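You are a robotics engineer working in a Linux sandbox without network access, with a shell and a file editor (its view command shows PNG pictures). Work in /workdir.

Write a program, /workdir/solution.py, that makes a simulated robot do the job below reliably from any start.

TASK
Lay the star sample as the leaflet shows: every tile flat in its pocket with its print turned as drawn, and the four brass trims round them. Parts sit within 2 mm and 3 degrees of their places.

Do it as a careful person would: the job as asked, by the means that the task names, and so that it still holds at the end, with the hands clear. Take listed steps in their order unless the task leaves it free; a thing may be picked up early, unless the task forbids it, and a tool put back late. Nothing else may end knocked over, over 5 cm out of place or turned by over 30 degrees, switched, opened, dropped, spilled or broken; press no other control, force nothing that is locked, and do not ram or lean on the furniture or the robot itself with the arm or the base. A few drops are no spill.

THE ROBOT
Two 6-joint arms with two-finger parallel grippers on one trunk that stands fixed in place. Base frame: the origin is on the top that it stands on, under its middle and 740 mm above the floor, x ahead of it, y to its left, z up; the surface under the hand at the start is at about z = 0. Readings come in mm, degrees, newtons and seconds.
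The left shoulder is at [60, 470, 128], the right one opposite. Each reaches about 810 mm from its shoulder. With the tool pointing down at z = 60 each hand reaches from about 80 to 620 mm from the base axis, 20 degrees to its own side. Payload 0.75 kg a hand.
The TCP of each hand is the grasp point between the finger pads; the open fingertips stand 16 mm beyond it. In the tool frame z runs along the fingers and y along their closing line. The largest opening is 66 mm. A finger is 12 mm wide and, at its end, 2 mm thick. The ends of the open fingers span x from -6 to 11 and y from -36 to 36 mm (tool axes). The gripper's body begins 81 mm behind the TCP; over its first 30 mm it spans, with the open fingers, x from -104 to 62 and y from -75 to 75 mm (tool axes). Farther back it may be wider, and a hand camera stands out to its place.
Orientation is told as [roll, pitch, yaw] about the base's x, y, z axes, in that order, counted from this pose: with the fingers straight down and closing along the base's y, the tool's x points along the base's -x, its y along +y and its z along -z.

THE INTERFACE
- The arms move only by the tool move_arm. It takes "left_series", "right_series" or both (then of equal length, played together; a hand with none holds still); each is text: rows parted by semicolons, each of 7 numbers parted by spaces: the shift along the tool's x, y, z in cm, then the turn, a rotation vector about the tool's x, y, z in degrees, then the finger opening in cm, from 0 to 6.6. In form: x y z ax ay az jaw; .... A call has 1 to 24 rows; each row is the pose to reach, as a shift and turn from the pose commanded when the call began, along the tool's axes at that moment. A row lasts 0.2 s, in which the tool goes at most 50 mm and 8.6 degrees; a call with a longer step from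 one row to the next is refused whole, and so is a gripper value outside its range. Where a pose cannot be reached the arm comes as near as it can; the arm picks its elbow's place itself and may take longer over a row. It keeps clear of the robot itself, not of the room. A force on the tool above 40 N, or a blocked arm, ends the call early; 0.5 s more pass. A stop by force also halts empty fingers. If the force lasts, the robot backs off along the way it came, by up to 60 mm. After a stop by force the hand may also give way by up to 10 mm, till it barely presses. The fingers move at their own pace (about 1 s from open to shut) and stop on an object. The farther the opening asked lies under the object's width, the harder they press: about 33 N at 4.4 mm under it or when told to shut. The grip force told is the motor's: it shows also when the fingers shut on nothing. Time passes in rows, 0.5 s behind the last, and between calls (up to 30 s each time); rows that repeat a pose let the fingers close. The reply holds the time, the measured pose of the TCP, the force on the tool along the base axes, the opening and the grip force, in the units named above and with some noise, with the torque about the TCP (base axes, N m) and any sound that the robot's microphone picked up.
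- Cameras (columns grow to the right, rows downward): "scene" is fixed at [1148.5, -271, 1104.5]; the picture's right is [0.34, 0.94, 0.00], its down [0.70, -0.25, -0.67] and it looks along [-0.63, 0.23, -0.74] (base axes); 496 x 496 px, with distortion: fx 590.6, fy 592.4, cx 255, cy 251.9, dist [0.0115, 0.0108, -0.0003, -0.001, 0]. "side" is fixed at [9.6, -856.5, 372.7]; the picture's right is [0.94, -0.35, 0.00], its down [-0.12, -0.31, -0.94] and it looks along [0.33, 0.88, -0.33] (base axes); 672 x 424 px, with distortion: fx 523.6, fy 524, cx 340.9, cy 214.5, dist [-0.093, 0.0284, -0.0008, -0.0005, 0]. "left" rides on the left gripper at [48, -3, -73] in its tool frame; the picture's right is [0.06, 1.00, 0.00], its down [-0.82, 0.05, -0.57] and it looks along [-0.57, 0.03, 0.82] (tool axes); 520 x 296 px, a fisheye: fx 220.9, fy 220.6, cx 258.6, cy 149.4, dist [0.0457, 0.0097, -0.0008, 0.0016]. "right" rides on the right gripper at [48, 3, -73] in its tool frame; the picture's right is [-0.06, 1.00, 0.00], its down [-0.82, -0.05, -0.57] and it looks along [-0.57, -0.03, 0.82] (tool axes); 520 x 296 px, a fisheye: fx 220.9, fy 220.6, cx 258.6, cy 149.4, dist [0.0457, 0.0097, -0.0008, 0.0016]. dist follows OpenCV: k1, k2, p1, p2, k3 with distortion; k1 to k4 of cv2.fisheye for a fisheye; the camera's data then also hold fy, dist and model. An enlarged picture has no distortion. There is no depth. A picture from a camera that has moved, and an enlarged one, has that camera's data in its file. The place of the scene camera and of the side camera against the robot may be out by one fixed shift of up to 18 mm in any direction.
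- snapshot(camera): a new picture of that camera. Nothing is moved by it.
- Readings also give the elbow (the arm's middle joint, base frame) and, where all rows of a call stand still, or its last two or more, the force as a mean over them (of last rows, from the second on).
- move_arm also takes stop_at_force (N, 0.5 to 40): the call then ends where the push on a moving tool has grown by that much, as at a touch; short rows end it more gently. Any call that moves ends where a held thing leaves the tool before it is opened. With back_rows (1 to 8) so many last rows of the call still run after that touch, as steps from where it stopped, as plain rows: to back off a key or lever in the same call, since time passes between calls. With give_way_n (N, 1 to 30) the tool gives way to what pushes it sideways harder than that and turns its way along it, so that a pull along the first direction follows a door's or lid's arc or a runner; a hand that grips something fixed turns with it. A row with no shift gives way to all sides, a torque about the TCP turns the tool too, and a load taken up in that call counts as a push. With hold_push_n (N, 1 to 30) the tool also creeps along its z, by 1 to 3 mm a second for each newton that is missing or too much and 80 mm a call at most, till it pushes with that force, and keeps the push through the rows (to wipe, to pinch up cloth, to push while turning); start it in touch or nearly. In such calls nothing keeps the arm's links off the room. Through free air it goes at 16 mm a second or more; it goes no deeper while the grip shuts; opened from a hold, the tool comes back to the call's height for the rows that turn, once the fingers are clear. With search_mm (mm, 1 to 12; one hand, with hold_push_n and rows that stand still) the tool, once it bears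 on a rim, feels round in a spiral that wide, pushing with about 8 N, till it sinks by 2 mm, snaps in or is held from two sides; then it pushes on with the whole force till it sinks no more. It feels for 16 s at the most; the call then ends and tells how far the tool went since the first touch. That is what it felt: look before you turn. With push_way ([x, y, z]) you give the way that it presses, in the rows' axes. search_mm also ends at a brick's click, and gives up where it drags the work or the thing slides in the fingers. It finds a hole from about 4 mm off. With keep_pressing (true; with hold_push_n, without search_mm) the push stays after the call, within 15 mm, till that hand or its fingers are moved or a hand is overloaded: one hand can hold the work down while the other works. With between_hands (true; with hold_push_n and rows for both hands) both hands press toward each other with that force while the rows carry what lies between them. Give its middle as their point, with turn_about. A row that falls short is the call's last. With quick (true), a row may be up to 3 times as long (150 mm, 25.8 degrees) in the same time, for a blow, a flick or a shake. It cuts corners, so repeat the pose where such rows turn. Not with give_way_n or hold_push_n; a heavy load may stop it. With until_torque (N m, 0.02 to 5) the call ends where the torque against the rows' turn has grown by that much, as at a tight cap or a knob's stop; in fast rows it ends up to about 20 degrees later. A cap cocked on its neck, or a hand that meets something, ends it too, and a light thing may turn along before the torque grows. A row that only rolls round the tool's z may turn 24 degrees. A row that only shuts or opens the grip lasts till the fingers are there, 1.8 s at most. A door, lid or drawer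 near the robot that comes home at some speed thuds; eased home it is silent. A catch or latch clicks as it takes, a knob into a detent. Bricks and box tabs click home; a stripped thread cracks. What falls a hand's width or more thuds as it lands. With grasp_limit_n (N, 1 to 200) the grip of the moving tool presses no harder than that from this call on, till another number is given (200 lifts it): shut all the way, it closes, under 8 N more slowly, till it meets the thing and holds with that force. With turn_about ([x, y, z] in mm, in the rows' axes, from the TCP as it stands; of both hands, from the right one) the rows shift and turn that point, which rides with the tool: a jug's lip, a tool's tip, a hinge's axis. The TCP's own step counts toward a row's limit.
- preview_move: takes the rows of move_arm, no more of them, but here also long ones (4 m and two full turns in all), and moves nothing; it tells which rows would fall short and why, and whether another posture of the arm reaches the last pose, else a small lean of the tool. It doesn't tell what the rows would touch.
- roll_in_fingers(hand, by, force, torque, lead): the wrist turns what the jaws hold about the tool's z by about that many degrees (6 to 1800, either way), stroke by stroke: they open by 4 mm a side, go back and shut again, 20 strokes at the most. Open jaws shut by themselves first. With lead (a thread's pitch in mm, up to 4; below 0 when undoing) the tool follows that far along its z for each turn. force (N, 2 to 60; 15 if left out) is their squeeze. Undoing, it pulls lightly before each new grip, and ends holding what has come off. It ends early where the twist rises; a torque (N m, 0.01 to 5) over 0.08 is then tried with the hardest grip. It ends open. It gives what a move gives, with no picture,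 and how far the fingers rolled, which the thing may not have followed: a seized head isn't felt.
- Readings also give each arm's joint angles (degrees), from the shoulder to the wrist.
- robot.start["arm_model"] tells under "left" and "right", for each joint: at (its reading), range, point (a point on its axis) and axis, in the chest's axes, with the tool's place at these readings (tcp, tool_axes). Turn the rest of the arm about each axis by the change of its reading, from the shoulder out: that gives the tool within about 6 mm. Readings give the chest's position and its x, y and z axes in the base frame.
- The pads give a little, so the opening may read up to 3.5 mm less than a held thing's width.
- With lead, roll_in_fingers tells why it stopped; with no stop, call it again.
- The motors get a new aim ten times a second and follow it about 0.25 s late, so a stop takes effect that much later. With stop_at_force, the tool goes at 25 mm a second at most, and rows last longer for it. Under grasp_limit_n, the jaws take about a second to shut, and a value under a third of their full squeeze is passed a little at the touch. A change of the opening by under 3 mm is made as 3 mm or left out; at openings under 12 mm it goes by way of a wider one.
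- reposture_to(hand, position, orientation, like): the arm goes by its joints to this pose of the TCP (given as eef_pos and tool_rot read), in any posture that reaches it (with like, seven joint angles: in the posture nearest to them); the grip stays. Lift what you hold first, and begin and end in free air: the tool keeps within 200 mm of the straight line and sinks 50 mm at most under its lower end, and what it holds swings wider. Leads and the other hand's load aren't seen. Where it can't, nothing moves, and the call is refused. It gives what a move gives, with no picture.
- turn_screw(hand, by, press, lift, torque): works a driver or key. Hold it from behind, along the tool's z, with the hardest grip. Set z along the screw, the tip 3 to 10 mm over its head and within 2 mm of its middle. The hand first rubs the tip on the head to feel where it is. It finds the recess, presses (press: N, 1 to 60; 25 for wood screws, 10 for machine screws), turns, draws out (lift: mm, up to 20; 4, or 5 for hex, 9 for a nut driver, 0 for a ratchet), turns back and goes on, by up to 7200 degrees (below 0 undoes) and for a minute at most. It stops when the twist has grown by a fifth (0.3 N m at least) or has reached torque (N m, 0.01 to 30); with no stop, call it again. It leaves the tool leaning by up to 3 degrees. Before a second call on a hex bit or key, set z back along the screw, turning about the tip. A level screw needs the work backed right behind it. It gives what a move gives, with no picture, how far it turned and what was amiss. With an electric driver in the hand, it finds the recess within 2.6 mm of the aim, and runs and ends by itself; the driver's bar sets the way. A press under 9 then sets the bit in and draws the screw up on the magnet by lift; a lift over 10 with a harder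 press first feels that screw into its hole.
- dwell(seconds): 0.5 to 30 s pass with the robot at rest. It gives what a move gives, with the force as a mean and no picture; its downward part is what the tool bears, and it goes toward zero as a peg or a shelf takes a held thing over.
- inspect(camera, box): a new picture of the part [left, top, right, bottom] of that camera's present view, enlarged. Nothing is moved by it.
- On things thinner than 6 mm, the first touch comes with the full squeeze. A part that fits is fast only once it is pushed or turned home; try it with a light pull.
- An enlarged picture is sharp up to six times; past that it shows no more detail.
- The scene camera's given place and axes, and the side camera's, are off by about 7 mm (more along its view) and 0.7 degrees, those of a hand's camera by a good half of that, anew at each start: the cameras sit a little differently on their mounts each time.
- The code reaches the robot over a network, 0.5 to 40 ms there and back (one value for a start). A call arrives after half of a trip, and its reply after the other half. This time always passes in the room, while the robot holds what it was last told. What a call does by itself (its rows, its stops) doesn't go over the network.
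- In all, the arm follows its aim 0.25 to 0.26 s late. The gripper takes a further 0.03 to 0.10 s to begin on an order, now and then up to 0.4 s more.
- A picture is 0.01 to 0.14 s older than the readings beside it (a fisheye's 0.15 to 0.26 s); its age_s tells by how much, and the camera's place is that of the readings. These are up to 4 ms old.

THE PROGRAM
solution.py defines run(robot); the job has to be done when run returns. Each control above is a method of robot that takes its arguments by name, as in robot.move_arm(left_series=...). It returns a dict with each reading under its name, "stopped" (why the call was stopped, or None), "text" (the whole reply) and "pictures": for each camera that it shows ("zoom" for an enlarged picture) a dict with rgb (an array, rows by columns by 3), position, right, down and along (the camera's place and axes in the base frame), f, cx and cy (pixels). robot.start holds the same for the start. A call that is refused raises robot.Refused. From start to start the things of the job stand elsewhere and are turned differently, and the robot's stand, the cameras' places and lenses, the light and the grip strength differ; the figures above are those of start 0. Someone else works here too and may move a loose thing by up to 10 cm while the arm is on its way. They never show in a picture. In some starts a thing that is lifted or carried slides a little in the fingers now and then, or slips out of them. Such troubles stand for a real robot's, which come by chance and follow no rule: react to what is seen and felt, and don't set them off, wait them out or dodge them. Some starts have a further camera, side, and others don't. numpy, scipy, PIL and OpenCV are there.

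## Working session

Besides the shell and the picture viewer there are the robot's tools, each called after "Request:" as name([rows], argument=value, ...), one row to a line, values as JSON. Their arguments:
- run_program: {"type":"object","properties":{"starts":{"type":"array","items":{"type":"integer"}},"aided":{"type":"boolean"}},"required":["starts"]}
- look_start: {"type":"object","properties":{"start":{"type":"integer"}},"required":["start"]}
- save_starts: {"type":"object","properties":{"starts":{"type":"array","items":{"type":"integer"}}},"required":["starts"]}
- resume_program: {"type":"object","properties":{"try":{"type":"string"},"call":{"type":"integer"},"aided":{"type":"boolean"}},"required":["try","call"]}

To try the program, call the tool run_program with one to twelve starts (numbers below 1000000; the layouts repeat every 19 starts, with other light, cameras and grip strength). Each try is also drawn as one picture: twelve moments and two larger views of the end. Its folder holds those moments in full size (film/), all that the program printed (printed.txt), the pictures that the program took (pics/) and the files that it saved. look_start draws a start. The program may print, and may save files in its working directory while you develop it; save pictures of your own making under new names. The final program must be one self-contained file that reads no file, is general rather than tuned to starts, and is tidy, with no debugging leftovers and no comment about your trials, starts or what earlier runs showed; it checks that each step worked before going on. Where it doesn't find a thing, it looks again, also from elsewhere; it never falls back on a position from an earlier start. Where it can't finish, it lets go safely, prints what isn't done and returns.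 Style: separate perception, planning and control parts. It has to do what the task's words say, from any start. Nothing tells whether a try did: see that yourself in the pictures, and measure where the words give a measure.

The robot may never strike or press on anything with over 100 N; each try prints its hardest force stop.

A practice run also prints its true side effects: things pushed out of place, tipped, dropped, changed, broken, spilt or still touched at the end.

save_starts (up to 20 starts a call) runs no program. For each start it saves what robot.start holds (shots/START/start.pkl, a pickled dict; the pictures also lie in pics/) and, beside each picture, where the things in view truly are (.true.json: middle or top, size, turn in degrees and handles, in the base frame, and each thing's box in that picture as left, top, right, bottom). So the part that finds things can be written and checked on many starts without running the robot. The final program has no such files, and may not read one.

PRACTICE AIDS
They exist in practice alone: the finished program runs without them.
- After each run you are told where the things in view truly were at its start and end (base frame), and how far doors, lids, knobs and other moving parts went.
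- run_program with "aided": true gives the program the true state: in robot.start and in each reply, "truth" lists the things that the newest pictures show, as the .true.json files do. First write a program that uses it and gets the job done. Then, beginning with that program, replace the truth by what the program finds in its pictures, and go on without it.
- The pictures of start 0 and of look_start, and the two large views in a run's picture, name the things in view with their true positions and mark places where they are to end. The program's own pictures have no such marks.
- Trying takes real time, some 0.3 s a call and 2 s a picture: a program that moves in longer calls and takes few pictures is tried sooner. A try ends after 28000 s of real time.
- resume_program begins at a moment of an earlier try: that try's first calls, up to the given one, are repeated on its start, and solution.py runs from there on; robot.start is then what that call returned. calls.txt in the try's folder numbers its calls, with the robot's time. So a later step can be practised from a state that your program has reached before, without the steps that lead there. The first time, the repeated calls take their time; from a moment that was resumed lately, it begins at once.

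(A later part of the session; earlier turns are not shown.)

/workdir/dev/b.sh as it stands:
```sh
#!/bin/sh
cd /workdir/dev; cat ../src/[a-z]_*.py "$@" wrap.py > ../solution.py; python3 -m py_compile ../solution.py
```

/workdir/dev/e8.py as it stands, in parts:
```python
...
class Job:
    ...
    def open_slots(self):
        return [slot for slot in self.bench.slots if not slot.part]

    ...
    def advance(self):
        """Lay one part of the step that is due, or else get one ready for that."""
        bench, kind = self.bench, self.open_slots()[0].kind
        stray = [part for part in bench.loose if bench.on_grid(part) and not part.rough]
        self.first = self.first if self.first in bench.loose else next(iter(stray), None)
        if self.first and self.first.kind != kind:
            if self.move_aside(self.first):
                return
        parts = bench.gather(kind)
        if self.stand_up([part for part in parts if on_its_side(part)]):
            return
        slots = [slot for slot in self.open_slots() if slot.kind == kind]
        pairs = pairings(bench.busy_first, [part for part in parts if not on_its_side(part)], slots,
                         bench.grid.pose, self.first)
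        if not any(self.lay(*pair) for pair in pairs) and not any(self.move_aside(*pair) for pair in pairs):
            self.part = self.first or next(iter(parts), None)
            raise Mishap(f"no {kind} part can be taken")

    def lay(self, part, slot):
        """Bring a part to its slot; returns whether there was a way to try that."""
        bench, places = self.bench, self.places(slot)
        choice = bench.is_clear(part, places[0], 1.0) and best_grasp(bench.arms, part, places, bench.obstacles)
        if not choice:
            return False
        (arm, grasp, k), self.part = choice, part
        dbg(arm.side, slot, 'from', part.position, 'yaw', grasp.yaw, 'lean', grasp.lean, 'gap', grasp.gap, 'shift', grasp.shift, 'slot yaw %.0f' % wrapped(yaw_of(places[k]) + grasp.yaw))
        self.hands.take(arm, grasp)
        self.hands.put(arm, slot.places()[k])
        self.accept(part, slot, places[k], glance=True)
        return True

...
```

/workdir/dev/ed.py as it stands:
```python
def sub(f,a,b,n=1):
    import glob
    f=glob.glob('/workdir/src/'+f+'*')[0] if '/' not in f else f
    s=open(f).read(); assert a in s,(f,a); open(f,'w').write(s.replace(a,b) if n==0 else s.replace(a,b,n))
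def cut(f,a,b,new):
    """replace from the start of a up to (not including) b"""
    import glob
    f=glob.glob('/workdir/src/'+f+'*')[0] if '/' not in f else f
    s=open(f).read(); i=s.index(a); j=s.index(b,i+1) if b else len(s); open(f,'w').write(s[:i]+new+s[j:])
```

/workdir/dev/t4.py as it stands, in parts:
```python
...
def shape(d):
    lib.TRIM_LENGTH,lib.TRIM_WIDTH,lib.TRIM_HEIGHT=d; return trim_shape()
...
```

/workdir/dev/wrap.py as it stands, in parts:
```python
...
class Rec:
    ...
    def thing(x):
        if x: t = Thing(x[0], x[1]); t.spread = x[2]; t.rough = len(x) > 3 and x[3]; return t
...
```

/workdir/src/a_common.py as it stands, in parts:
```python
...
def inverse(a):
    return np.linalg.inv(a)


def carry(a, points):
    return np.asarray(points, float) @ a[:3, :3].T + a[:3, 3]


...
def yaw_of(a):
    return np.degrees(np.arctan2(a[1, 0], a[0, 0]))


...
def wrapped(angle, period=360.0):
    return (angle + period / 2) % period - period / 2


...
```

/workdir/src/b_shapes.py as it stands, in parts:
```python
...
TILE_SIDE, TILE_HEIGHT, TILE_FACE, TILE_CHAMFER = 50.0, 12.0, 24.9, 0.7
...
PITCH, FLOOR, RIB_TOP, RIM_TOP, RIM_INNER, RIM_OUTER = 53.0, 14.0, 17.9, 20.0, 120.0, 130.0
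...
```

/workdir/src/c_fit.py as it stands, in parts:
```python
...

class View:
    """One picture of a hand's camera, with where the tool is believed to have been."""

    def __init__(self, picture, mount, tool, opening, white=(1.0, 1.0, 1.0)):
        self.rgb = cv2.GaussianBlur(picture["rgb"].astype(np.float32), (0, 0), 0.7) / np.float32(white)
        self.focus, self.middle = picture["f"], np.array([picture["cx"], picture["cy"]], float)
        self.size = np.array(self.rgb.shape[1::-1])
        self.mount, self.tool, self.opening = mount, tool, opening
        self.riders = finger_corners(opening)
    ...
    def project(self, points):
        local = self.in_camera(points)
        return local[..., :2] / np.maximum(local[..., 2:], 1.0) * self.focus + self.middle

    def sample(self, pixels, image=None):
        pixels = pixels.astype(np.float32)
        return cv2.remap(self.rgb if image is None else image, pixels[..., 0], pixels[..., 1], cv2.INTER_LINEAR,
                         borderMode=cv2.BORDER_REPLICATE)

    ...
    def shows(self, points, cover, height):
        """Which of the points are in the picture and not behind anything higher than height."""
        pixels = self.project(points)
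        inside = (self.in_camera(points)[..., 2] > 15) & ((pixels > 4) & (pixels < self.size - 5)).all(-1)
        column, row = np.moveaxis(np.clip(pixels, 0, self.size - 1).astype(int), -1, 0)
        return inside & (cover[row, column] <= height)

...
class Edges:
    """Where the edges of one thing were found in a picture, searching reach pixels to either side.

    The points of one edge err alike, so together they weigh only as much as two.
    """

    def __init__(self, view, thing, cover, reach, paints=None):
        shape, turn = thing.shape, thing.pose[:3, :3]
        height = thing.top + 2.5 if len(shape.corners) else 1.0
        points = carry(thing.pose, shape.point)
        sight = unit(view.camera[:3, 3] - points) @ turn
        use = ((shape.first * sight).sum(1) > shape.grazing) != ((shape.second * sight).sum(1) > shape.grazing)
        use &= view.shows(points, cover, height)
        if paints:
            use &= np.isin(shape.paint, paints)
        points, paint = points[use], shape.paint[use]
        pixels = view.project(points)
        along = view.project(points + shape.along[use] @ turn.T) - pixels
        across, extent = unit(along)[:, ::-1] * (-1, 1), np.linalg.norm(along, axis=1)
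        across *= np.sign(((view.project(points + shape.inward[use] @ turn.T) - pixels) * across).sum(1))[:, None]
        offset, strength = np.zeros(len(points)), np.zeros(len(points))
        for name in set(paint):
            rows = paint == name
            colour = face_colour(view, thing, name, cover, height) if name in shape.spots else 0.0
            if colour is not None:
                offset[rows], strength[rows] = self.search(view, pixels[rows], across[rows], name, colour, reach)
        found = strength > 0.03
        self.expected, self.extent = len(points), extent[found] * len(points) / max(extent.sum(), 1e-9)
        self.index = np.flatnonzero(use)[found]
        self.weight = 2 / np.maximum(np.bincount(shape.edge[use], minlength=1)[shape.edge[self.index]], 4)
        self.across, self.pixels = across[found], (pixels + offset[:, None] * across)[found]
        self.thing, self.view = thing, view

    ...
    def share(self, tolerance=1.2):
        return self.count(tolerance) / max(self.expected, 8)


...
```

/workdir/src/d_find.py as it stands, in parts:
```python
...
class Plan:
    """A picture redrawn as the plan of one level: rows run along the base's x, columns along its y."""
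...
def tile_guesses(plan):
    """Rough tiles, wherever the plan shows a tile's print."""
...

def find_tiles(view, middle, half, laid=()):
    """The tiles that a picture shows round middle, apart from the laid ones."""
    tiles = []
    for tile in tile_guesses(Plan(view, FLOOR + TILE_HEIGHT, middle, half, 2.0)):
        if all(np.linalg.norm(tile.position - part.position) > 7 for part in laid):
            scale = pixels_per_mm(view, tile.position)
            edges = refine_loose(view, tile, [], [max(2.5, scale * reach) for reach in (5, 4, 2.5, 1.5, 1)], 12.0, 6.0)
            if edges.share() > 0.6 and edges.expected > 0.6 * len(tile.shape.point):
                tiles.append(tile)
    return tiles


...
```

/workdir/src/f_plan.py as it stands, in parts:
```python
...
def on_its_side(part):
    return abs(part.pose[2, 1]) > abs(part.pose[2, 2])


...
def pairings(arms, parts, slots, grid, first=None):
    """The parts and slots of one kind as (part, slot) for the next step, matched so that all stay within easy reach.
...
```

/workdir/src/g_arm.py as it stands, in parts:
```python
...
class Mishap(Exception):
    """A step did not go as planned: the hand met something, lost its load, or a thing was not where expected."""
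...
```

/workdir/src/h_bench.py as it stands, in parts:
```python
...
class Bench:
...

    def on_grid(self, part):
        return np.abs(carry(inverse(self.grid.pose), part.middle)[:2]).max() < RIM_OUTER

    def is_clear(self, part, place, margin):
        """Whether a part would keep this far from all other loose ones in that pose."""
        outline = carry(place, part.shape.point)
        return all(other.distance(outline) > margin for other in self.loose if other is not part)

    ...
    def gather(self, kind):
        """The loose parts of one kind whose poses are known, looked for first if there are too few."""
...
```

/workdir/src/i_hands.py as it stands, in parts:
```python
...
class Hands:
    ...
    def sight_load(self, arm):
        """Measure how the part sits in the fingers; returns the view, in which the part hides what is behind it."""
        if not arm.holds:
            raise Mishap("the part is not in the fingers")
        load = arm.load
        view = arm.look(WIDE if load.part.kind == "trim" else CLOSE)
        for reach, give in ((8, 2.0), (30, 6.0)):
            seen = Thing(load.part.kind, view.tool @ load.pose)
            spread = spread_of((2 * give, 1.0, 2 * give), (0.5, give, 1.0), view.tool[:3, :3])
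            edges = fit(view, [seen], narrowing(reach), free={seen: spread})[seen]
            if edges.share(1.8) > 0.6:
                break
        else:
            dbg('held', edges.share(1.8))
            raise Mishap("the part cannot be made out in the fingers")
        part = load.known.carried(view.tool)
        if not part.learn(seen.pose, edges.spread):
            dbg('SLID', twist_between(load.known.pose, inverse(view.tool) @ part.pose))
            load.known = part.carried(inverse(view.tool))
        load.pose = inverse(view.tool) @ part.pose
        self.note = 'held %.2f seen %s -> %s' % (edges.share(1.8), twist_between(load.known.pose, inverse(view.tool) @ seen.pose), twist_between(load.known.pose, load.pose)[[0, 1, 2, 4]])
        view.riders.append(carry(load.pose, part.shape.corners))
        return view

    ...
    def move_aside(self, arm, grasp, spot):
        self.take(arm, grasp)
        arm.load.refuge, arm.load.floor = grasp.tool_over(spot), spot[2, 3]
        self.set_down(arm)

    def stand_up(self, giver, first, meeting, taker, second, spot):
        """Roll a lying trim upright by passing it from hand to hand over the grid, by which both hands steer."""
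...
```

```bash
cd /workdir/dev; cat > e1.py <<'E'
from ed import *
sub('c_','''        use &= view.shows(points, cover, height)
''','''        use &= view.shows(points, cover, height)
        if thing.kind == "trim":
            use &= view.sample(view.project(points + 3 * shape.inward @ turn.T)[None])[0].sum(1) < BURNT_OUT
''')
sub('c_','''class View:''','''BURNT_OUT = 640.0


class View:''')
sub('c_','''    The points of one edge err alike, so together they weigh only as much as two.
''','''    The points of one edge err alike, so together they weigh only as much as two. Where glare has burnt out
    the brass, no edge is expected.
''')
sub('i_','if edges.share(1.8) > 0.6:','if edges.share(1.8) > 0.55:')
cut('d_','def find_tiles','            scale = pixels_per_mm','''def is_same(a, b):
    """Whether two sightings can be of one tile that has not moved."""
    turn = wrapped(yaw_of(a.pose) - yaw_of(b.pose), 90.0 if a.kind == "corner" else 360.0)
    return a.kind == b.kind and np.linalg.norm((a.position - b.position)[:2]) < 22 and abs(turn) < 15


def find_tiles(view, middle, half, laid=()):
    """The tiles that a picture shows round middle, apart from the laid ones."""
    tiles = []
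    for tile in tile_guesses(Plan(view, FLOOR + TILE_HEIGHT, middle, half, 2.0)):
        if not any(is_same(tile, part) for part in laid):
''')
cut('h_','    def on_grid','    def is_clear','''    def on_grid(self, part):
        return np.abs(carry(inverse(self.grid.pose) @ part.pose, part.shape.point)[:, :2]).max(1).min() < RIM_OUTER - 3

''')
cut('j_','        if self.first and self.first.kind != kind:','    def lay(self','''        if self.first and self.first.kind != kind:
            parts, tried = [], self.move_aside(self.first)
        else:
            parts, slots = bench.gather(kind), [slot for slot in self.open_slots() if slot.kind == kind]
            lying, upright = ([part for part in parts if on_its_side(part) == side] for side in (True, False))
            pairs = pairings(bench.busy_first, upright, slots, bench.grid.pose, self.first)
            tried = self.stand_up(lying) or any(step(*pair) for step in (self.lay, self.move_aside) for pair in pairs)
        if not tried:
            self.part = self.first or next(iter(parts), None)
            raise Mishap(f"no {kind} part can be taken")

''')
E
python3 e1.py; ./b.sh; grep -v '  miss' ../runs/023_start5/dbg.txt | grep 'misfit\|overview\|DOUBT' | cut -c1-200; grep -c '  miss' ../runs/023_start5/dbg.txt;  grep 'misfit\|overview\|DOUBT' ../runs/023_start10/dbg.txt | cut -c1-200;
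```

```text
[55 p20 t104]    misfit [0.81 0.28] [-0.55  0.41 -0.58  0.21 -0.54 -0.1 ] grid 1.00 [ 0.18 -0.03 -0.34 -0.09]
[75 p28 t134]    misfit [0.57 0.33] [ 0.41  0.38 -0.05  1.08 -0.27  0.15] grid 1.00 [ 0.62 -0.36  0.06 -0.03]
[97 p37 t166]    misfit [0.55 1.1 ] [ 0.43 -0.64 -1.01  0.73 -0.4  -0.46] grid 0.97 [ 0.79 -0.32 -0.33  0.1 ]
[118 p46 t196]    misfit [0.35 0.22] [ 0.11 -0.12  0.34  0.18 -0.66  0.18] grid 0.97 [ 0.55 -0.05  0.2  -0.02]
[136 p54 t219]    misfit [0.74 0.41] [-0.52 -0.2   0.46 -0.06 -0.3   0.21] grid 1.00 [-0.28 -0.29 -0.33 -0.05]
[160 p65 t246]    misfit [0.32 1.07] [-0.09  1.2  -0.87  0.1  -0.35 -0.02] grid 0.97 [ 0.38 -0.28 -0.02  0.07]
[183 p74 t280]    misfit [0.23 0.2 ] [ 0.06  0.12 -0.01  1.59  0.24 -0.07] grid 0.96 [ 2.03  0.34 -0.33 -0.14]
[202 p82 t309]    misfit [0.79 0.38] [ 0.56  0.01  0.22  1.19 -1.13 -0.4 ] grid 0.99 [-0.65 -1.32  0.17 -0.11]
[232 p96 t341]    misfit [0.37 0.33] [ 0.21  0.03 -0.29  0.39 -0.83 -0.61] grid 0.91 [-0.12 -0.25 -0.54  0.04]
[258 p108 t367]    misfit [0.48 0.3 ] [-0.07  0.31  0.98  0.48 -0.07  0.25] grid 0.94 [1.06 0.44 0.22 0.01]
[280 p117 t399]    misfit [0.62 0.43] [-0.16 -0.17 -0.01 -0.7   0.41 -0.68] grid 0.95 [-0.29  0.27 -0.67  0.01]
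[300 p126 t423]    misfit [0.61 0.27] [ 0.86 -0.01 -0.9   0.53 -1.02 -0.23] grid 0.92 [-0.08  0.52  0.06  0.  ]
[321 p135 t453]    misfit [0.52 0.27] [-0.37 -0.12 -0.01 -0.96  0.14 -0.18] grid 0.91 [ 0.49 -0.33  0.37  0.01]
[346 p145 t489]    misfit [0.67 0.44] [-0.45  0.21  1.    0.17 -0.46 -0.29] grid 0.97 [ 0.25  0.32 -0.33 -0.06]
[370 p155 t521]    misfit [0.37 0.36] [-0.21 -0.25  0.48 -0.02 -0.39  0.1 ] grid 0.90 [ 0.23 -0.37 -0.33 -0.03]
[400 p168 t558]    misfit [0.34 0.71] [-0.11 -0.6   0.81  0.67 -0.04  0.13] grid 0.88 [0.61 0.14 0.11 0.13]
[445 p186 t638]    misfit [0.35 0.3 ] [ 0.15  0.02  0.06 -0.   -0.18 -0.14] grid 0.99 [ 0.66 -1.23 -0.61 -0.18]
[476 p200 t676]    misfit [0.83 0.26] [-0.26  0.11 -0.51 -0.    0.32 -0.07] grid 0.96 [ 0.31  0.73 -0.72 -0.06]
[506 p213 t718]    misfit [0.43 0.75] [ 0.07 -0.4   0.46  0.   -0.1  -0.18] grid 0.88 [ 0.41  0.09  0.09 -0.06]
[575 p239 t826]    misfit [1.5  0.52] [-0.02 -0.46  2.39  0.    0.09 -0.02] grid 0.88 [-0.28  0.6  -0.11 -0.11]
[577 p240 t830]    overview 0.98 0.99 1.00 0.99 1.00 1.00 1.00 1.00 0.99 0.99 1.00 1.00 0.93 0.97 0.00 0.93 0.88 0.51 0.53 0.81
[580 p241 t840]    overview 0.90 0.83 0.85
136
[57 p21 t106]    misfit [0.33 0.68] [ 0.32  0.95 -1.05  0.61 -1.5  -0.15] grid 0.97 [ 0.07 -0.07 -0.08 -0.07]
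[81 p30 t146]    misfit [0.37 0.26] [-0.14 -0.09  0.56  0.2  -0.02 -0.03] grid 0.96 [ 0.49 -0.56  0.23 -0.05]
[102 p39 t174]    misfit [0.54 0.34] [ 0.11  0.04  0.22  0.34 -0.78 -0.53] grid 0.98 [-0.14  0.33  0.04 -0.06]
[130 p52 t203]    misfit [0.22 0.51] [ 0.49  0.04 -0.71  1.01 -1.09  0.37] grid 1.00 [ 0.36 -0.87  0.4  -0.06]
[158 p65 t233]    misfit [0.42 0.53] [-0.23 -0.34  0.41  0.16 -0.73 -0.09] grid 1.00 [-0.14  0.21 -0.26 -0.23]
[179 p74 t261]    misfit [0.32 0.42] [-0.04  0.19  0.04  0.12 -0.33 -0.48] grid 0.98 [-0.2  -0.19 -0.25 -0.09]
[203 p83 t296]    misfit [0.61 0.64] [ 0.55 -0.28 -0.16  1.18 -0.46 -0.17] grid 0.97 [ 0.64  0.76 -0.16  0.12]
[228 p94 t328]    misfit [0.5  0.55] [ 0.03  0.18 -0.73  1.42 -0.25 -0.48] grid 0.95 [ 0.05  0.51 -0.79  0.07]
[247 p102 t355]    misfit [0.19 0.1 ] [ 0.03  0.03  0.22  0.2  -0.04  0.11] grid 0.99 [-0.3  -0.07 -0.13  0.08]
[267 p111 t379]    misfit [0.34 0.41] [-0.09  0.46  0.73  0.14 -0.03 -0.21] grid 0.95 [-0.08 -0.3  -0.01  0.07]
[293 p121 t415]    misfit [0.39 0.55] [ 0.78  0.41 -1.03  0.6  -1.15  0.09] grid 0.91 [-0.22  0.01  0.33 -0.04]
[313 p130 t438]    misfit [0.41 0.91] [ 0.    0.66  0.57 -0.84  0.28  0.14] grid 0.91 [ 0.37 -1.21  0.08 -0.05]
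[335 p140 t460]    misfit [0.67 0.94] [ 0.53 -0.68 -0.3   1.09  0.17 -0.05] grid 0.90 [-0.21 -0.68 -0.47  0.07]
[356 p148 t493]    misfit [0.69 0.57] [-0.43 -0.06  0.72  0.25 -0.2   0.79] grid 0.84 [ 0.42  0.84 -0.18  0.13]
[382 p159 t527]    misfit [0.29 0.53] [-0.42 -0.31  0.77 -0.07  0.16  0.08] grid 0.97 [-0.35 -0.01 -0.01  0.  ]
[402 p167 t556]    misfit [0.37 0.13] [ 0.18 -0.    0.3  -0.15  0.8   0.05] grid 0.85 [-0.43 -0.84 -0.72  0.05]
[501 p204 t751]    misfit [0.29 0.45] [-0.06 -0.29  0.39  0.   -0.    0.08] grid 0.98 [ 0.32 -0.7   0.42 -0.28]
[562 p228 t840]    misfit [0.14 0.47] [ 0.07 -0.33 -0.08  0.   -0.04  0.06] grid 0.93 [-0.79 -0.22 -0.23 -0.07]
[589 p240 t874]    misfit [0.86 0.9 ] [ 0.21 -0.72  0.95  0.   -0.15  0.08] grid 0.92 [-1.   -1.65  0.6  -0.05]
```

View /workdir/runs/023_start5/film.png

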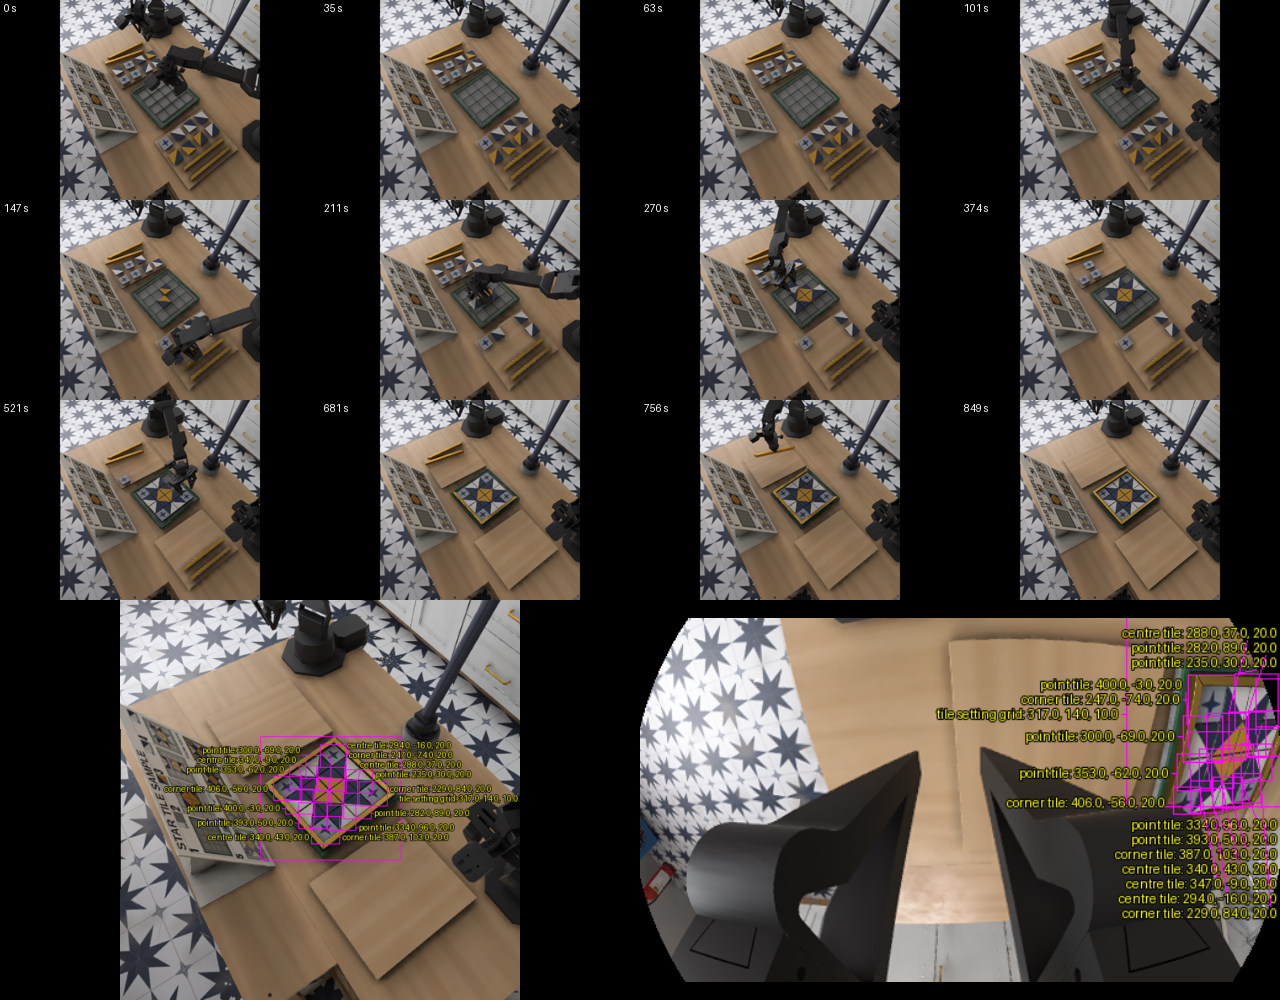

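Request:
run_program(starts=[3,6,9,7,11,12])

```text
start 3: the program ran to its end; ended at 1321 s after 882 calls; force stops 0; side effects: none; picture: runs/024_start3/film.png
truly, at the start (base frame, mm): tile setting grid middle [316.0, 15.0, 10.0], turned -84.0 degrees; point tile middle [232.0, 212.0, 18.0], turned -180.0 degrees; point tile middle [304.0, 212.0, 18.0], turned 1.0 degrees; point tile middle [376.0, 212.0, 18.0], turned 177.0 degrees; corner tile middle [448.0, 212.0, 18.0], turned 2.0 degrees; point tile middle [232.0, 290.0, 18.0], turned -90.0 degrees; centre tile middle [304.0, 290.0, 18.0], turned 93.0 degrees; centre tile middle [376.0, 290.0, 18.0], turned -176.0 degrees; centre tile middle [448.0, 290.0, 18.0], turned 88.0 degrees; point tile middle [232.0, -192.0, 18.0], turned 0.0 degrees; point tile middle [304.0, -192.0, 18.0], turned 89.0 degrees; corner tile middle [376.0, -192.0, 18.0], turned 178.0 degrees; corner tile middle [448.0, -192.0, 18.0], turned 92.0 degrees; centre tile middle [232.0, -270.0, 18.0], turned 177.0 degrees; point tile middle [304.0, -270.0, 18.0], turned 180.0 degrees; corner tile middle [376.0, -270.0, 18.0], turned 87.0 degrees
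truly, at the end (base frame, mm): tile setting grid middle [316.0, 15.0, 10.0], turned -84.0 degrees; point tile middle [393.0, 50.0, 20.0], turned -84.0 degrees; point tile middle [281.0, 92.0, 20.0], turned 6.0 degrees; point tile middle [334.0, 97.0, 20.0], turned 96.0 degrees; corner tile middle [386.0, 103.0, 20.0], turned 6.0 degrees; point tile middle [234.0, 34.0, 20.0], turned -174.0 degrees; centre tile middle [345.0, -8.0, 20.0], turned -83.0 degrees; centre tile middle [339.0, 45.0, 20.0], turned 6.0 degrees; centre tile middle [287.0, 39.0, 20.0], turned 96.0 degrees; point tile middle [239.0, -19.0, 20.0], turned 96.0 degrees; point tile middle [298.0, -66.0, 20.0], turned -84.0 degrees; corner tile middle [229.0, 86.0, 20.0], turned 96.0 degrees; corner tile middle [403.0, -55.0, 20.0], turned -84.0 degrees; centre tile middle [292.0, -14.0, 20.0], turned -174.0 degrees; point tile middle [398.0, -3.0, 20.0], turned 6.0 degrees; corner tile middle [245.0, -72.0, 20.0], turned 96.0 degrees
[163] MISHAP stopped in row 9 (left hand): the held thing left the tool; the commanded pose is now the 
Mishap: stopped in row 9 (left hand): the held thing left the tool; the commanded pose is now the measured one
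[169] FOUND ('point', array([227.07, 214.03,  19.19]), -176, 1)
[471] NOT SEATED
[475] STAND UP left [308.04 122.1   24.74] 180 10 2.5 to [152.91  11.48   0.  ]
[477] MISHAP a trim part is not where it was
Mishap: a trim part is not where it was
[486] FOUND ('trim', array([305.82, 130.88,  29.78]), 6, 0)
[486] STAND UP left [306.75 121.92  29.78] 180 18 7.0 to [ 341.63 -230.74   12.  ]
[488] MISHAP a trim part is not where it was
Mishap: a trim part is not where it was
[502] FOUND ('trim', array([306.82, 134.88,  21.  ]), 6, 0)
[504] NOT SEATED
[535] ASIDE right trim [ 437.21 -376.36   10.94] to [152.91  11.48   0.  ]
[556] ASIDE right trim [151.68  11.14   0.12] to [152.91  11.48   0.  ]
[580] ASIDE right trim [151.77  11.04   0.5 ] to [152.91  11.48   0.  ]
[602] ASIDE right trim [152.14   8.97   0.15] to [152.91  11.48   0.  ]
[624] ASIDE right trim [151.52   8.12   0.39] to [152.91  11.48   0.  ]
[644] ASIDE right trim [150.44   7.13   0.1 ] to [152.91  11.48   0.  ]
[666] ASIDE right trim [151.62  11.11   0.19] to [152.91  11.48   0.  ]
[686] ASIDE right trim [151.5    9.61   0.33] to [152.91  11.48   0.  ]
[706] ASIDE right trim [151.61  10.82  -0.02] to [152.91  11.48   0.  ]
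[727] ASIDE right trim [151.56   9.17   0.39] to [152.91  11.48   0.  ]
[747] ASIDE right trim [152.27  10.35   0.35] to [152.91  11.48   0.  ]
[761] MISHAP stopped in row 7 (right hand): the held thing left the tool; the commanded pose is now the
Mishap: stopped in row 7 (right hand): the held thing left the tool; the commanded pose is now the measured one
[768] FOUND ('trim', array([150.02,  10.1 ,   9.76]), 90, 0)
[768] ASIDE left trim [150.02  10.1    0.76] to [152.91  11.48   0.  ]
[791] ASIDE left trim [153.9   14.    -0.25] to [152.91  11.48   0.  ]
[816] ASIDE left trim [154.52  12.5   -0.38] to [152.91  11.48   0.  ]
[837] ASIDE left trim [154.94  12.46  -0.27] to [152.91  11.48   0.  ]
[858] ASIDE left trim [153.97  13.31  -0.23] to [152.91  11.48   0.  ]
Giving up: too many tries have failed
Not done: the trim of step 6 at (0, 114) mm from the grid's middle
Not done: the trim of step 6 at (-114, 0) mm from the grid's middle
Not done: the trim of step 6 at (114, -0) mm from the grid's middle
cpu 108 s, sim 1321 s, calls 883, pictures 345

start 6: the program ran to its end; ended at 1267 s after 851 calls; force stops 0; side effects: none; picture: runs/024_start6/film.png
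truly, at the start (base frame, mm): tile setting grid middle [308.0, 50.0, 10.0], turned -88.0 degrees; point tile middle [232.0, 262.0, 18.0], turned -180.0 degrees; point tile middle [304.0, 262.0, 18.0], turned 1.0 degrees; point tile middle [376.0, 262.0, 18.0], turned 177.0 degrees; corner tile middle [448.0, 262.0, 18.0], turned 2.0 degrees; point tile middle [232.0, 340.0, 18.0], turned -90.0 degrees; centre tile middle [304.0, 340.0, 18.0], turned 93.0 degrees; centre tile middle [376.0, 340.0, 18.0], turned -176.0 degrees; centre tile middle [448.0, 340.0, 18.0], turned 88.0 degrees; point tile middle [232.0, -142.0, 18.0], turned 0.0 degrees; point tile middle [304.0, -142.0, 18.0], turned 89.0 degrees; corner tile middle [376.0, -142.0, 18.0], turned 178.0 degrees; corner tile middle [448.0, -142.0, 18.0], turned 92.0 degrees; centre tile middle [232.0, -220.0, 18.0], turned 177.0 degrees; point tile middle [304.0, -220.0, 18.0], turned 180.0 degrees; corner tile middle [376.0, -220.0, 18.0], turned 87.0 degrees
truly, at the end (base frame, mm): tile setting grid middle [308.0, 50.0, 10.0], turned -88.0 degrees; point tile middle [279.0, 128.0, 20.0], turned 2.0 degrees; point tile middle [387.0, 79.0, 20.0], turned -89.0 degrees; point tile middle [333.0, 130.0, 20.0], turned 92.0 degrees; corner tile middle [385.0, 131.0, 20.0], turned 2.0 degrees; point tile middle [388.0, 25.0, 20.0], turned 2.0 degrees; centre tile middle [335.0, 24.0, 20.0], turned -88.0 degrees; centre tile middle [281.0, 75.0, 20.0], turned 92.0 degrees; centre tile middle [333.0, 76.0, 20.0], turned 2.0 degrees; point tile middle [337.0, -29.0, 20.0], turned -178.0 degrees; point tile middle [228.0, 74.0, 20.0], turned -178.0 degrees; corner tile middle [231.0, -32.0, 20.0], turned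 1.0 degrees; corner tile middle [226.0, 127.0, 20.0], turned -178.0 degrees; centre tile middle [283.0, 22.0, 20.0], turned -178.0 degrees; point tile middle [229.0, 21.0, 20.0], turned 91.0 degrees; corner tile middle [390.0, -27.0, 20.0], turned -88.0 degrees
[483] NOT SEATED
[489] STAND UP left [300.68 157.01  25.84] 180 10 5.0 to [ 335.41 -179.8    12.  ]
[491] MISHAP a trim part is not where it was
Mishap: a trim part is not where it was
[497] FOUND ('trim', array([299.14, 166.44,  23.93]), 2, 0)
[526] ASIDE right trim [ 336.4  -279.51   10.49] to [ 335.41 -179.8    12.  ]
[546] ASIDE right trim [ 334.54 -179.     10.39] to [ 335.41 -179.8    12.  ]
[566] ASIDE right trim [ 335.76 -179.81   10.83] to [ 335.41 -179.8    12.  ]
[586] ASIDE right trim [ 337.35 -179.06   10.45] to [ 335.41 -179.8    12.  ]
[608] ASIDE right trim [ 334.9  -180.28   10.81] to [ 335.41 -179.8    12.  ]
[628] ASIDE right trim [ 334.9  -179.73   10.53] to [ 335.41 -179.8    12.  ]
[648] ASIDE right trim [ 335.28 -180.04   10.66] to [ 335.41 -179.8    12.  ]
[668] ASIDE right trim [ 335.31 -179.01   10.46] to [ 335.41 -179.8    12.  ]
[688] ASIDE right trim [ 335.7  -180.13   10.58] to [ 335.41 -179.8    12.  ]
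[708] ASIDE right trim [ 333.81 -179.85   10.71] to [ 335.41 -179.8    12.  ]
[728] ASIDE right trim [ 337.02 -178.59   10.47] to [ 335.41 -179.8    12.  ]
[748] ASIDE right trim [ 336.67 -180.13   10.69] to [ 335.41 -179.8    12.  ]
[768] ASIDE right trim [ 335.08 -180.49   10.39] to [ 335.41 -179.8    12.  ]
[788] ASIDE right trim [ 335.66 -179.1    10.69] to [ 335.41 -179.8    12.  ]
[808] ASIDE right trim [ 335.55 -178.5    10.61] to [ 335.41 -179.8    12.  ]
[828] ASIDE right trim [ 336.76 -179.83   10.69] to [ 335.41 -179.8    12.  ]
Giving up: too many tries have failed
Not done: the trim of step 6 at (0, 114) mm from the grid's middle
Not done: the trim of step 6 at (-114, 0) mm from the grid's middle
cpu 98 s, sim 1267 s, calls 852, pictures 334

start 9: the program ran to its end; ended at 981 s after 688 calls; force stops 0; side effects: none; picture: runs/024_start9/film.png
truly, at the start (base frame, mm): tile setting grid middle [326.0, 56.0, 10.0], turned -173.0 degrees; point tile middle [235.0, 266.0, 18.0], turned 179.0 degrees; point tile middle [307.0, 265.0, 18.0], turned 0.0 degrees; point tile middle [379.0, 263.0, 18.0], turned 176.0 degrees; corner tile middle [451.0, 262.0, 18.0], turned 1.0 degrees; point tile middle [237.0, 344.0, 18.0], turned -91.0 degrees; centre tile middle [309.0, 343.0, 18.0], turned 91.0 degrees; centre tile middle [381.0, 341.0, 18.0], turned -177.0 degrees; centre tile middle [453.0, 340.0, 18.0], turned 87.0 degrees; point tile middle [232.0, -142.0, 18.0], turned 0.0 degrees; point tile middle [304.0, -142.0, 18.0], turned 89.0 degrees; corner tile middle [376.0, -142.0, 18.0], turned 178.0 degrees; corner tile middle [448.0, -142.0, 18.0], turned 92.0 degrees; centre tile middle [232.0, -220.0, 18.0], turned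 177.0 degrees; point tile middle [304.0, -220.0, 18.0], turned 180.0 degrees; corner tile middle [376.0, -220.0, 18.0], turned 87.0 degrees
truly, at the end (base frame, mm): tile setting grid middle [326.0, 56.0, 10.0], turned -173.0 degrees; point tile middle [343.0, 139.0, 20.0], turned 97.0 degrees; point tile middle [409.0, 40.0, 20.0], turned 8.0 degrees; point tile middle [290.0, 132.0, 20.0], turned 7.0 degrees; corner tile middle [395.0, 145.0, 20.0], turned -173.0 degrees; point tile middle [402.0, 93.0, 20.0], turned -83.0 degrees; centre tile middle [349.0, 87.0, 20.0], turned 7.0 degrees; centre tile middle [297.0, 80.0, 20.0], turned 97.0 degrees; centre tile middle [355.0, 33.0, 20.0], turned -83.0 degrees; point tile middle [363.0, -19.0, 20.0], turned -173.0 degrees; point tile middle [244.0, 73.0, 20.0], turned -172.0 degrees; corner tile middle [237.0, 126.0, 20.0], turned -173.0 degrees; corner tile middle [415.0, -13.0, 20.0], turned -173.0 degrees; centre tile middle [303.0, 26.0, 20.0], turned -173.0 degrees; point tile middle [309.0, -26.0, 20.0], turned -83.0 degrees; corner tile middle [257.0, -32.0, 20.0], turned -83.0 degrees
[106] MISHAP stopped in row 10 (left hand): the held thing left the tool; the commanded pose is now the
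Mishap: stopped in row 10 (left hand): the held thing left the tool; the commanded pose is now the measured one
[113] FOUND ('centre', array([464.7 , 338.31,  18.55]), -95, 1)
[170] MISHAP stopped in row 5 (left hand): the held thing left the tool; the commanded pose is now the 
Mishap: stopped in row 5 (left hand): the held thing left the tool; the commanded pose is now the measured one
[176] FOUND ('point', array([333.69, 238.83,  19.63]), -2, 0)
[288] MISHAP the hand does not settle
Mishap: the hand does not settle
[293] FOUND ('point', array([ 307.26, -219.32,   19.29]), 179, 1)
[324] MISHAP a point part is not where it was
Mishap: a point part is not where it was
[330] FOUND None
[385] MISHAP the fingers did not close on the part as they should
Mishap: the fingers did not close on the part as they should
[391] FOUND ('point', array([385.64, 263.41,  19.36]), 175, 1)
The sample is laid.
cpu 40 s, sim 982 s, calls 689, pictures 281

start 7: the program ran to its end; ended at 999 s after 688 calls; force stops 0; side effects: none; picture: runs/024_start7/film.png
truly, at the start (base frame, mm): tile setting grid middle [310.0, 9.0, 10.0], turned -95.0 degrees; point tile middle [232.0, 212.0, 18.0], turned -180.0 degrees; point tile middle [304.0, 212.0, 18.0], turned 1.0 degrees; point tile middle [376.0, 212.0, 18.0], turned 177.0 degrees; corner tile middle [448.0, 212.0, 18.0], turned 2.0 degrees; point tile middle [232.0, 290.0, 18.0], turned -90.0 degrees; centre tile middle [304.0, 290.0, 18.0], turned 93.0 degrees; centre tile middle [376.0, 290.0, 18.0], turned -176.0 degrees; centre tile middle [448.0, 290.0, 18.0], turned 88.0 degrees; point tile middle [232.0, -192.0, 18.0], turned 0.0 degrees; point tile middle [304.0, -192.0, 18.0], turned 89.0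 degrees; corner tile middle [376.0, -192.0, 18.0], turned 178.0 degrees; corner tile middle [448.0, -192.0, 18.0], turned 92.0 degrees; centre tile middle [232.0, -270.0, 18.0], turned 177.0 degrees; point tile middle [304.0, -270.0, 18.0], turned 180.0 degrees; corner tile middle [376.0, -270.0, 18.0], turned 87.0 degrees
truly, at the end (base frame, mm): tile setting grid middle [310.0, 9.0, 10.0], turned -95.0 degrees; point tile middle [344.0, 86.0, 20.0], turned 86.0 degrees; point tile middle [392.0, 28.0, 20.0], turned -95.0 degrees; point tile middle [233.0, 42.0, 20.0], turned 175.0 degrees; corner tile middle [396.0, 81.0, 20.0], turned -5.0 degrees; point tile middle [291.0, 91.0, 20.0], turned -5.0 degrees; centre tile middle [282.0, -15.0, 20.0], turned 175.0 degrees; centre tile middle [286.0, 38.0, 20.0], turned 85.0 degrees; centre tile middle [339.0, 33.0, 20.0], turned -4.0 degrees; point tile middle [387.0, -24.0, 20.0], turned -5.0 degrees; point tile middle [330.0, -73.0, 20.0], turned 175.0 degrees; corner tile middle [224.0, -64.0, 20.0], turned -5.0 degrees; corner tile middle [383.0, -77.0, 20.0], turned -4.0 degrees; centre tile middle [334.0, -20.0, 20.0], turned -95.0 degrees; point tile middle [278.0, -68.0, 20.0], turned -94.0 degrees; corner tile middle [238.0, 95.0, 20.0], turned 85.0 degrees
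[41] MISHAP stopped in row 7 (right hand): the held thing left the tool; the commanded pose is now the
Mishap: stopped in row 7 (right hand): the held thing left the tool; the commanded pose is now the measured one
[46] FOUND ('centre', array([ 234.03, -268.11,   20.12]), -3, 1)
[317] MISHAP stopped in row 6 (left hand): the held thing left the tool; the commanded pose is now the 
Mishap: stopped in row 6 (left hand): the held thing left the tool; the commanded pose is now the measured one
[322] FOUND ('point', array([245.47, 263.87,  19.68]), -78, 1)
[432] SLID [-2.02  0.1   1.89 -0.05  0.2  -0.1 ]
[513] NOT SEATED
[553] NOT SEATED
[619] MISHAP the fingers did not close on the part as they should
Mishap: the fingers did not close on the part as they should
[634] FOUND ('trim', array([321.63, 125.72,  21.  ]), -4, 0)
The sample is laid.
cpu 49 s, sim 999 s, calls 689, pictures 286

start 11: the program ran to its end; ended at 904 s after 597 calls; force stops 0; side effects: none; picture: runs/024_start11/film.png
truly, at the start (base frame, mm): tile setting grid middle [347.0, 6.0, 10.0], turned -92.0 degrees; point tile middle [232.0, 212.0, 18.0], turned -180.0 degrees; point tile middle [304.0, 212.0, 18.0], turned 1.0 degrees; point tile middle [379.0, 198.0, 18.0], turned -178.0 degrees; corner tile middle [448.0, 212.0, 18.0], turned 2.0 degrees; point tile middle [232.0, 290.0, 18.0], turned -90.0 degrees; centre tile middle [304.0, 290.0, 18.0], turned 93.0 degrees; centre tile middle [376.0, 290.0, 18.0], turned -176.0 degrees; centre tile middle [448.0, 290.0, 18.0], turned 88.0 degrees; point tile middle [217.0, -197.0, 18.0], turned -31.0 degrees; point tile middle [304.0, -192.0, 18.0], turned 89.0 degrees; corner tile middle [376.0, -192.0, 18.0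], turned 178.0 degrees; corner tile middle [448.0, -192.0, 18.0], turned 92.0 degrees; centre tile middle [232.0, -270.0, 18.0], turned 177.0 degrees; point tile middle [304.0, -270.0, 18.0], turned 180.0 degrees; corner tile middle [376.0, -270.0, 18.0], turned 87.0 degrees
truly, at the end (base frame, mm): tile setting grid middle [347.0, 6.0, 10.0], turned -92.0 degrees; point tile middle [267.0, 35.0, 20.0], turned 178.0 degrees; point tile middle [376.0, 85.0, 20.0], turned 88.0 degrees; point tile middle [162.0, 6.0, 6.0], turned 91.0 degrees; corner tile middle [448.0, 212.0, 18.0], turned 2.0 degrees; point tile middle [427.0, 29.0, 20.0], turned -92.0 degrees; centre tile middle [319.0, -20.0, 20.0], turned 178.0 degrees; centre tile middle [374.0, 32.0, 20.0], turned -2.0 degrees; centre tile middle [321.0, 33.0, 20.0], turned 89.0 degrees; point tile middle [267.0, -19.0, 20.0], turned 88.0 degrees; point tile middle [318.0, -73.0, 20.0], turned -92.0 degrees; corner tile middle [376.0, -192.0, 18.0], turned 178.0 degrees; corner tile middle [448.0, -192.0, 18.0], turned 92.0 degrees; centre tile middle [373.0, -22.0, 20.0], turned -92.0 degrees; point tile middle [370.0, -74.0, 20.0], turned 178.0 degrees; corner tile middle [376.0, -270.0, 18.0], turned 87.0 degrees
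[301] MISHAP a point part is not where it was
Mishap: a point part is not where it was
[305] FOUND ('point', array([361.6 , 243.51,  23.53]), -179, 0)
[305] ASIDE left point [361.6  243.48  17.53] to [163.87   5.64   0.  ]
[321] ASIDE right point [162.8    3.7    0.18] to [163.87   5.64   0.  ]
[343] ASIDE right point [162.95   3.96   1.15] to [163.87   5.64   0.  ]
[362] ASIDE right point [163.86   4.89   1.3 ] to [163.87   5.64   0.  ]
[378] ASIDE right point [162.75   4.43   1.02] to [163.87   5.64   0.  ]
[394] ASIDE right point [163.74   4.98   1.03] to [163.87   5.64   0.  ]
[412] ASIDE right point [162.49   3.96   1.02] to [163.87   5.64   0.  ]
[428] ASIDE right point [162.93   4.28   1.32] to [163.87   5.64   0.  ]
[450] ASIDE right point [163.33   5.89   0.23] to [163.87   5.64   0.  ]
[470] ASIDE right point [163.76   4.     1.2 ] to [163.87   5.64   0.  ]
[486] ASIDE right point [162.86   4.84   1.09] to [163.87   5.64   0.  ]
[502] ASIDE right point [163.42   5.52   1.15] to [163.87   5.64   0.  ]
[520] ASIDE right point [162.69   6.17   1.02] to [163.87   5.64   0.  ]
[537] ASIDE right point [163.45   1.27   1.16] to [163.87   5.64   0.  ]
[557] ASIDE right point [163.93   3.19   1.14] to [163.87   5.64   0.  ]
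[573] ASIDE right point [162.83   4.63   1.33] to [163.87   5.64   0.  ]
Giving up: too many tries have failed
Not done: the point tile of step 4 at (-26, 80) mm from the grid's middle
Not done: the corner tile of step 5 at (80, 80) mm from the grid's middle
Not done: the corner tile of step 5 at (-80, 80) mm from the grid's middle
Not done: the corner tile of step 5 at (-80, -79) mm from the grid's middle
Not done: the corner tile of step 5 at (79, -80) mm from the grid's middle
Not done: the trim of step 6 at (0, 114) mm from the grid's middle
Not done: the trim of step 6 at (-114, 0) mm from the grid's middle
Not done: the trim of step 6 at (-0, -114) mm from the grid's middle
Not done: the trim of step 6 at (114, -0) mm from the grid's middle
cpu 34 s, sim 904 s, calls 598, pictures 221

start 12: the program ran to its end; ended at 1006 s after 689 calls; force stops 0; side effects: none; picture: runs/024_start12/film.png
truly, at the start (base frame, mm): tile setting grid middle [340.0, 7.0, 10.0], turned -96.0 degrees; point tile middle [232.0, 212.0, 18.0], turned -180.0 degrees; point tile middle [304.0, 212.0, 18.0], turned 1.0 degrees; point tile middle [376.0, 212.0, 18.0], turned 177.0 degrees; corner tile middle [448.0, 212.0, 18.0], turned 2.0 degrees; point tile middle [232.0, 290.0, 18.0], turned -90.0 degrees; centre tile middle [304.0, 290.0, 18.0], turned 93.0 degrees; centre tile middle [376.0, 290.0, 18.0], turned -176.0 degrees; centre tile middle [448.0, 290.0, 18.0], turned 88.0 degrees; point tile middle [236.0, -180.0, 18.0], turned -92.0 degrees; point tile middle [304.0, -192.0, 18.0], turned 89.0 degrees; corner tile middle [376.0, -192.0, 18.0], turned 178.0 degrees; corner tile middle [448.0, -192.0, 18.0], turned 92.0 degrees; centre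 tile middle [232.0, -270.0, 18.0], turned 177.0 degrees; point tile middle [304.0, -270.0, 18.0], turned 180.0 degrees; corner tile middle [376.0, -270.0, 18.0], turned 87.0 degrees
truly, at the end (base frame, mm): tile setting grid middle [340.0, 7.0, 10.0], turned -96.0 degrees; point tile middle [263.0, 42.0, 20.0], turned 174.0 degrees; point tile middle [421.0, 25.0, 20.0], turned -96.0 degrees; point tile middle [374.0, 83.0, 20.0], turned 84.0 degrees; corner tile middle [428.0, 77.0, 20.0], turned -6.0 degrees; point tile middle [322.0, 89.0, 20.0], turned -6.0 degrees; centre tile middle [310.0, -16.0, 20.0], turned 174.0 degrees; centre tile middle [369.0, 31.0, 20.0], turned -6.0 degrees; centre tile middle [316.0, 36.0, 20.0], turned 85.0 degrees; point tile middle [258.0, -10.0, 20.0], turned 84.0 degrees; point tile middle [358.0, -75.0, 20.0], turned 174.0 degrees; corner tile middle [252.0, -64.0, 20.0], turned -5.0 degrees; corner tile middle [269.0, 95.0, 20.0], turned 174.0 degrees; centre tile middle [363.0, -22.0, 20.0], turned -96.0 degrees; point tile middle [305.0, -69.0, 20.0], turned -96.0 degrees; corner tile middle [410.0, -80.0, 20.0], turned -96.0 degrees
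[164] MISHAP stopped in row 9 (left hand): the held thing left the tool; the commanded pose is now the 
Mishap: stopped in row 9 (left hand): the held thing left the tool; the commanded pose is now the measured one
[169] FOUND ('point', array([303.72, 212.26,  18.33]), 2, 0)
[472] NOT SEATED
[494] ASIDE right trim [ 344.51 -328.69   10.56] to [177.96  11.93   0.  ]
[527] ASIDE left trim [176.43  11.47  -2.26] to [177.96  11.93   0.  ]
[559] ASIDE left trim [176.55  14.    -1.7 ] to [177.96  11.93   0.  ]
[590] ASIDE left trim [177.84  10.94  -1.9 ] to [177.96  11.93   0.  ]
[657] MISHAP a place cannot be looked at
Mishap: a place cannot be looked at
[660] MISHAP a place cannot be looked at
Mishap: a place cannot be looked at
[662] MISHAP a place cannot be looked at
Mishap: a place cannot be looked at
[664] MISHAP a place cannot be looked at
Mishap: a place cannot be looked at
[666] MISHAP a place cannot be looked at
Mishap: a place cannot be looked at
[668] MISHAP a place cannot be looked at
Mishap: a place cannot be looked at
[670] MISHAP a place cannot be looked at
Mishap: a place cannot be looked at
[672] MISHAP a place cannot be looked at
Mishap: a place cannot be looked at
[674] MISHAP a place cannot be looked at
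Mishap: a place cannot be looked at
[676] MISHAP a place cannot be looked at
Mishap: a place cannot be looked at
[678] MISHAP a place cannot be looked at
Mishap: a place cannot be looked at
[680] MISHAP a place cannot be looked at
Mishap: a place cannot be looked at
[682] MISHAP a place cannot be looked at
Mishap: a place cannot be looked at
[684] MISHAP a place cannot be looked at
Mishap: a place cannot be looked at
Giving up: too many tries have failed
Not done: the trim of step 6 at (-114, 0) mm from the grid's middle
Not done: the trim of step 6 at (-0, -114) mm from the grid's middle
Not done: the trim of step 6 at (114, -0) mm from the grid's middle
cpu 57 s, sim 1006 s, calls 690, pictures 269
```

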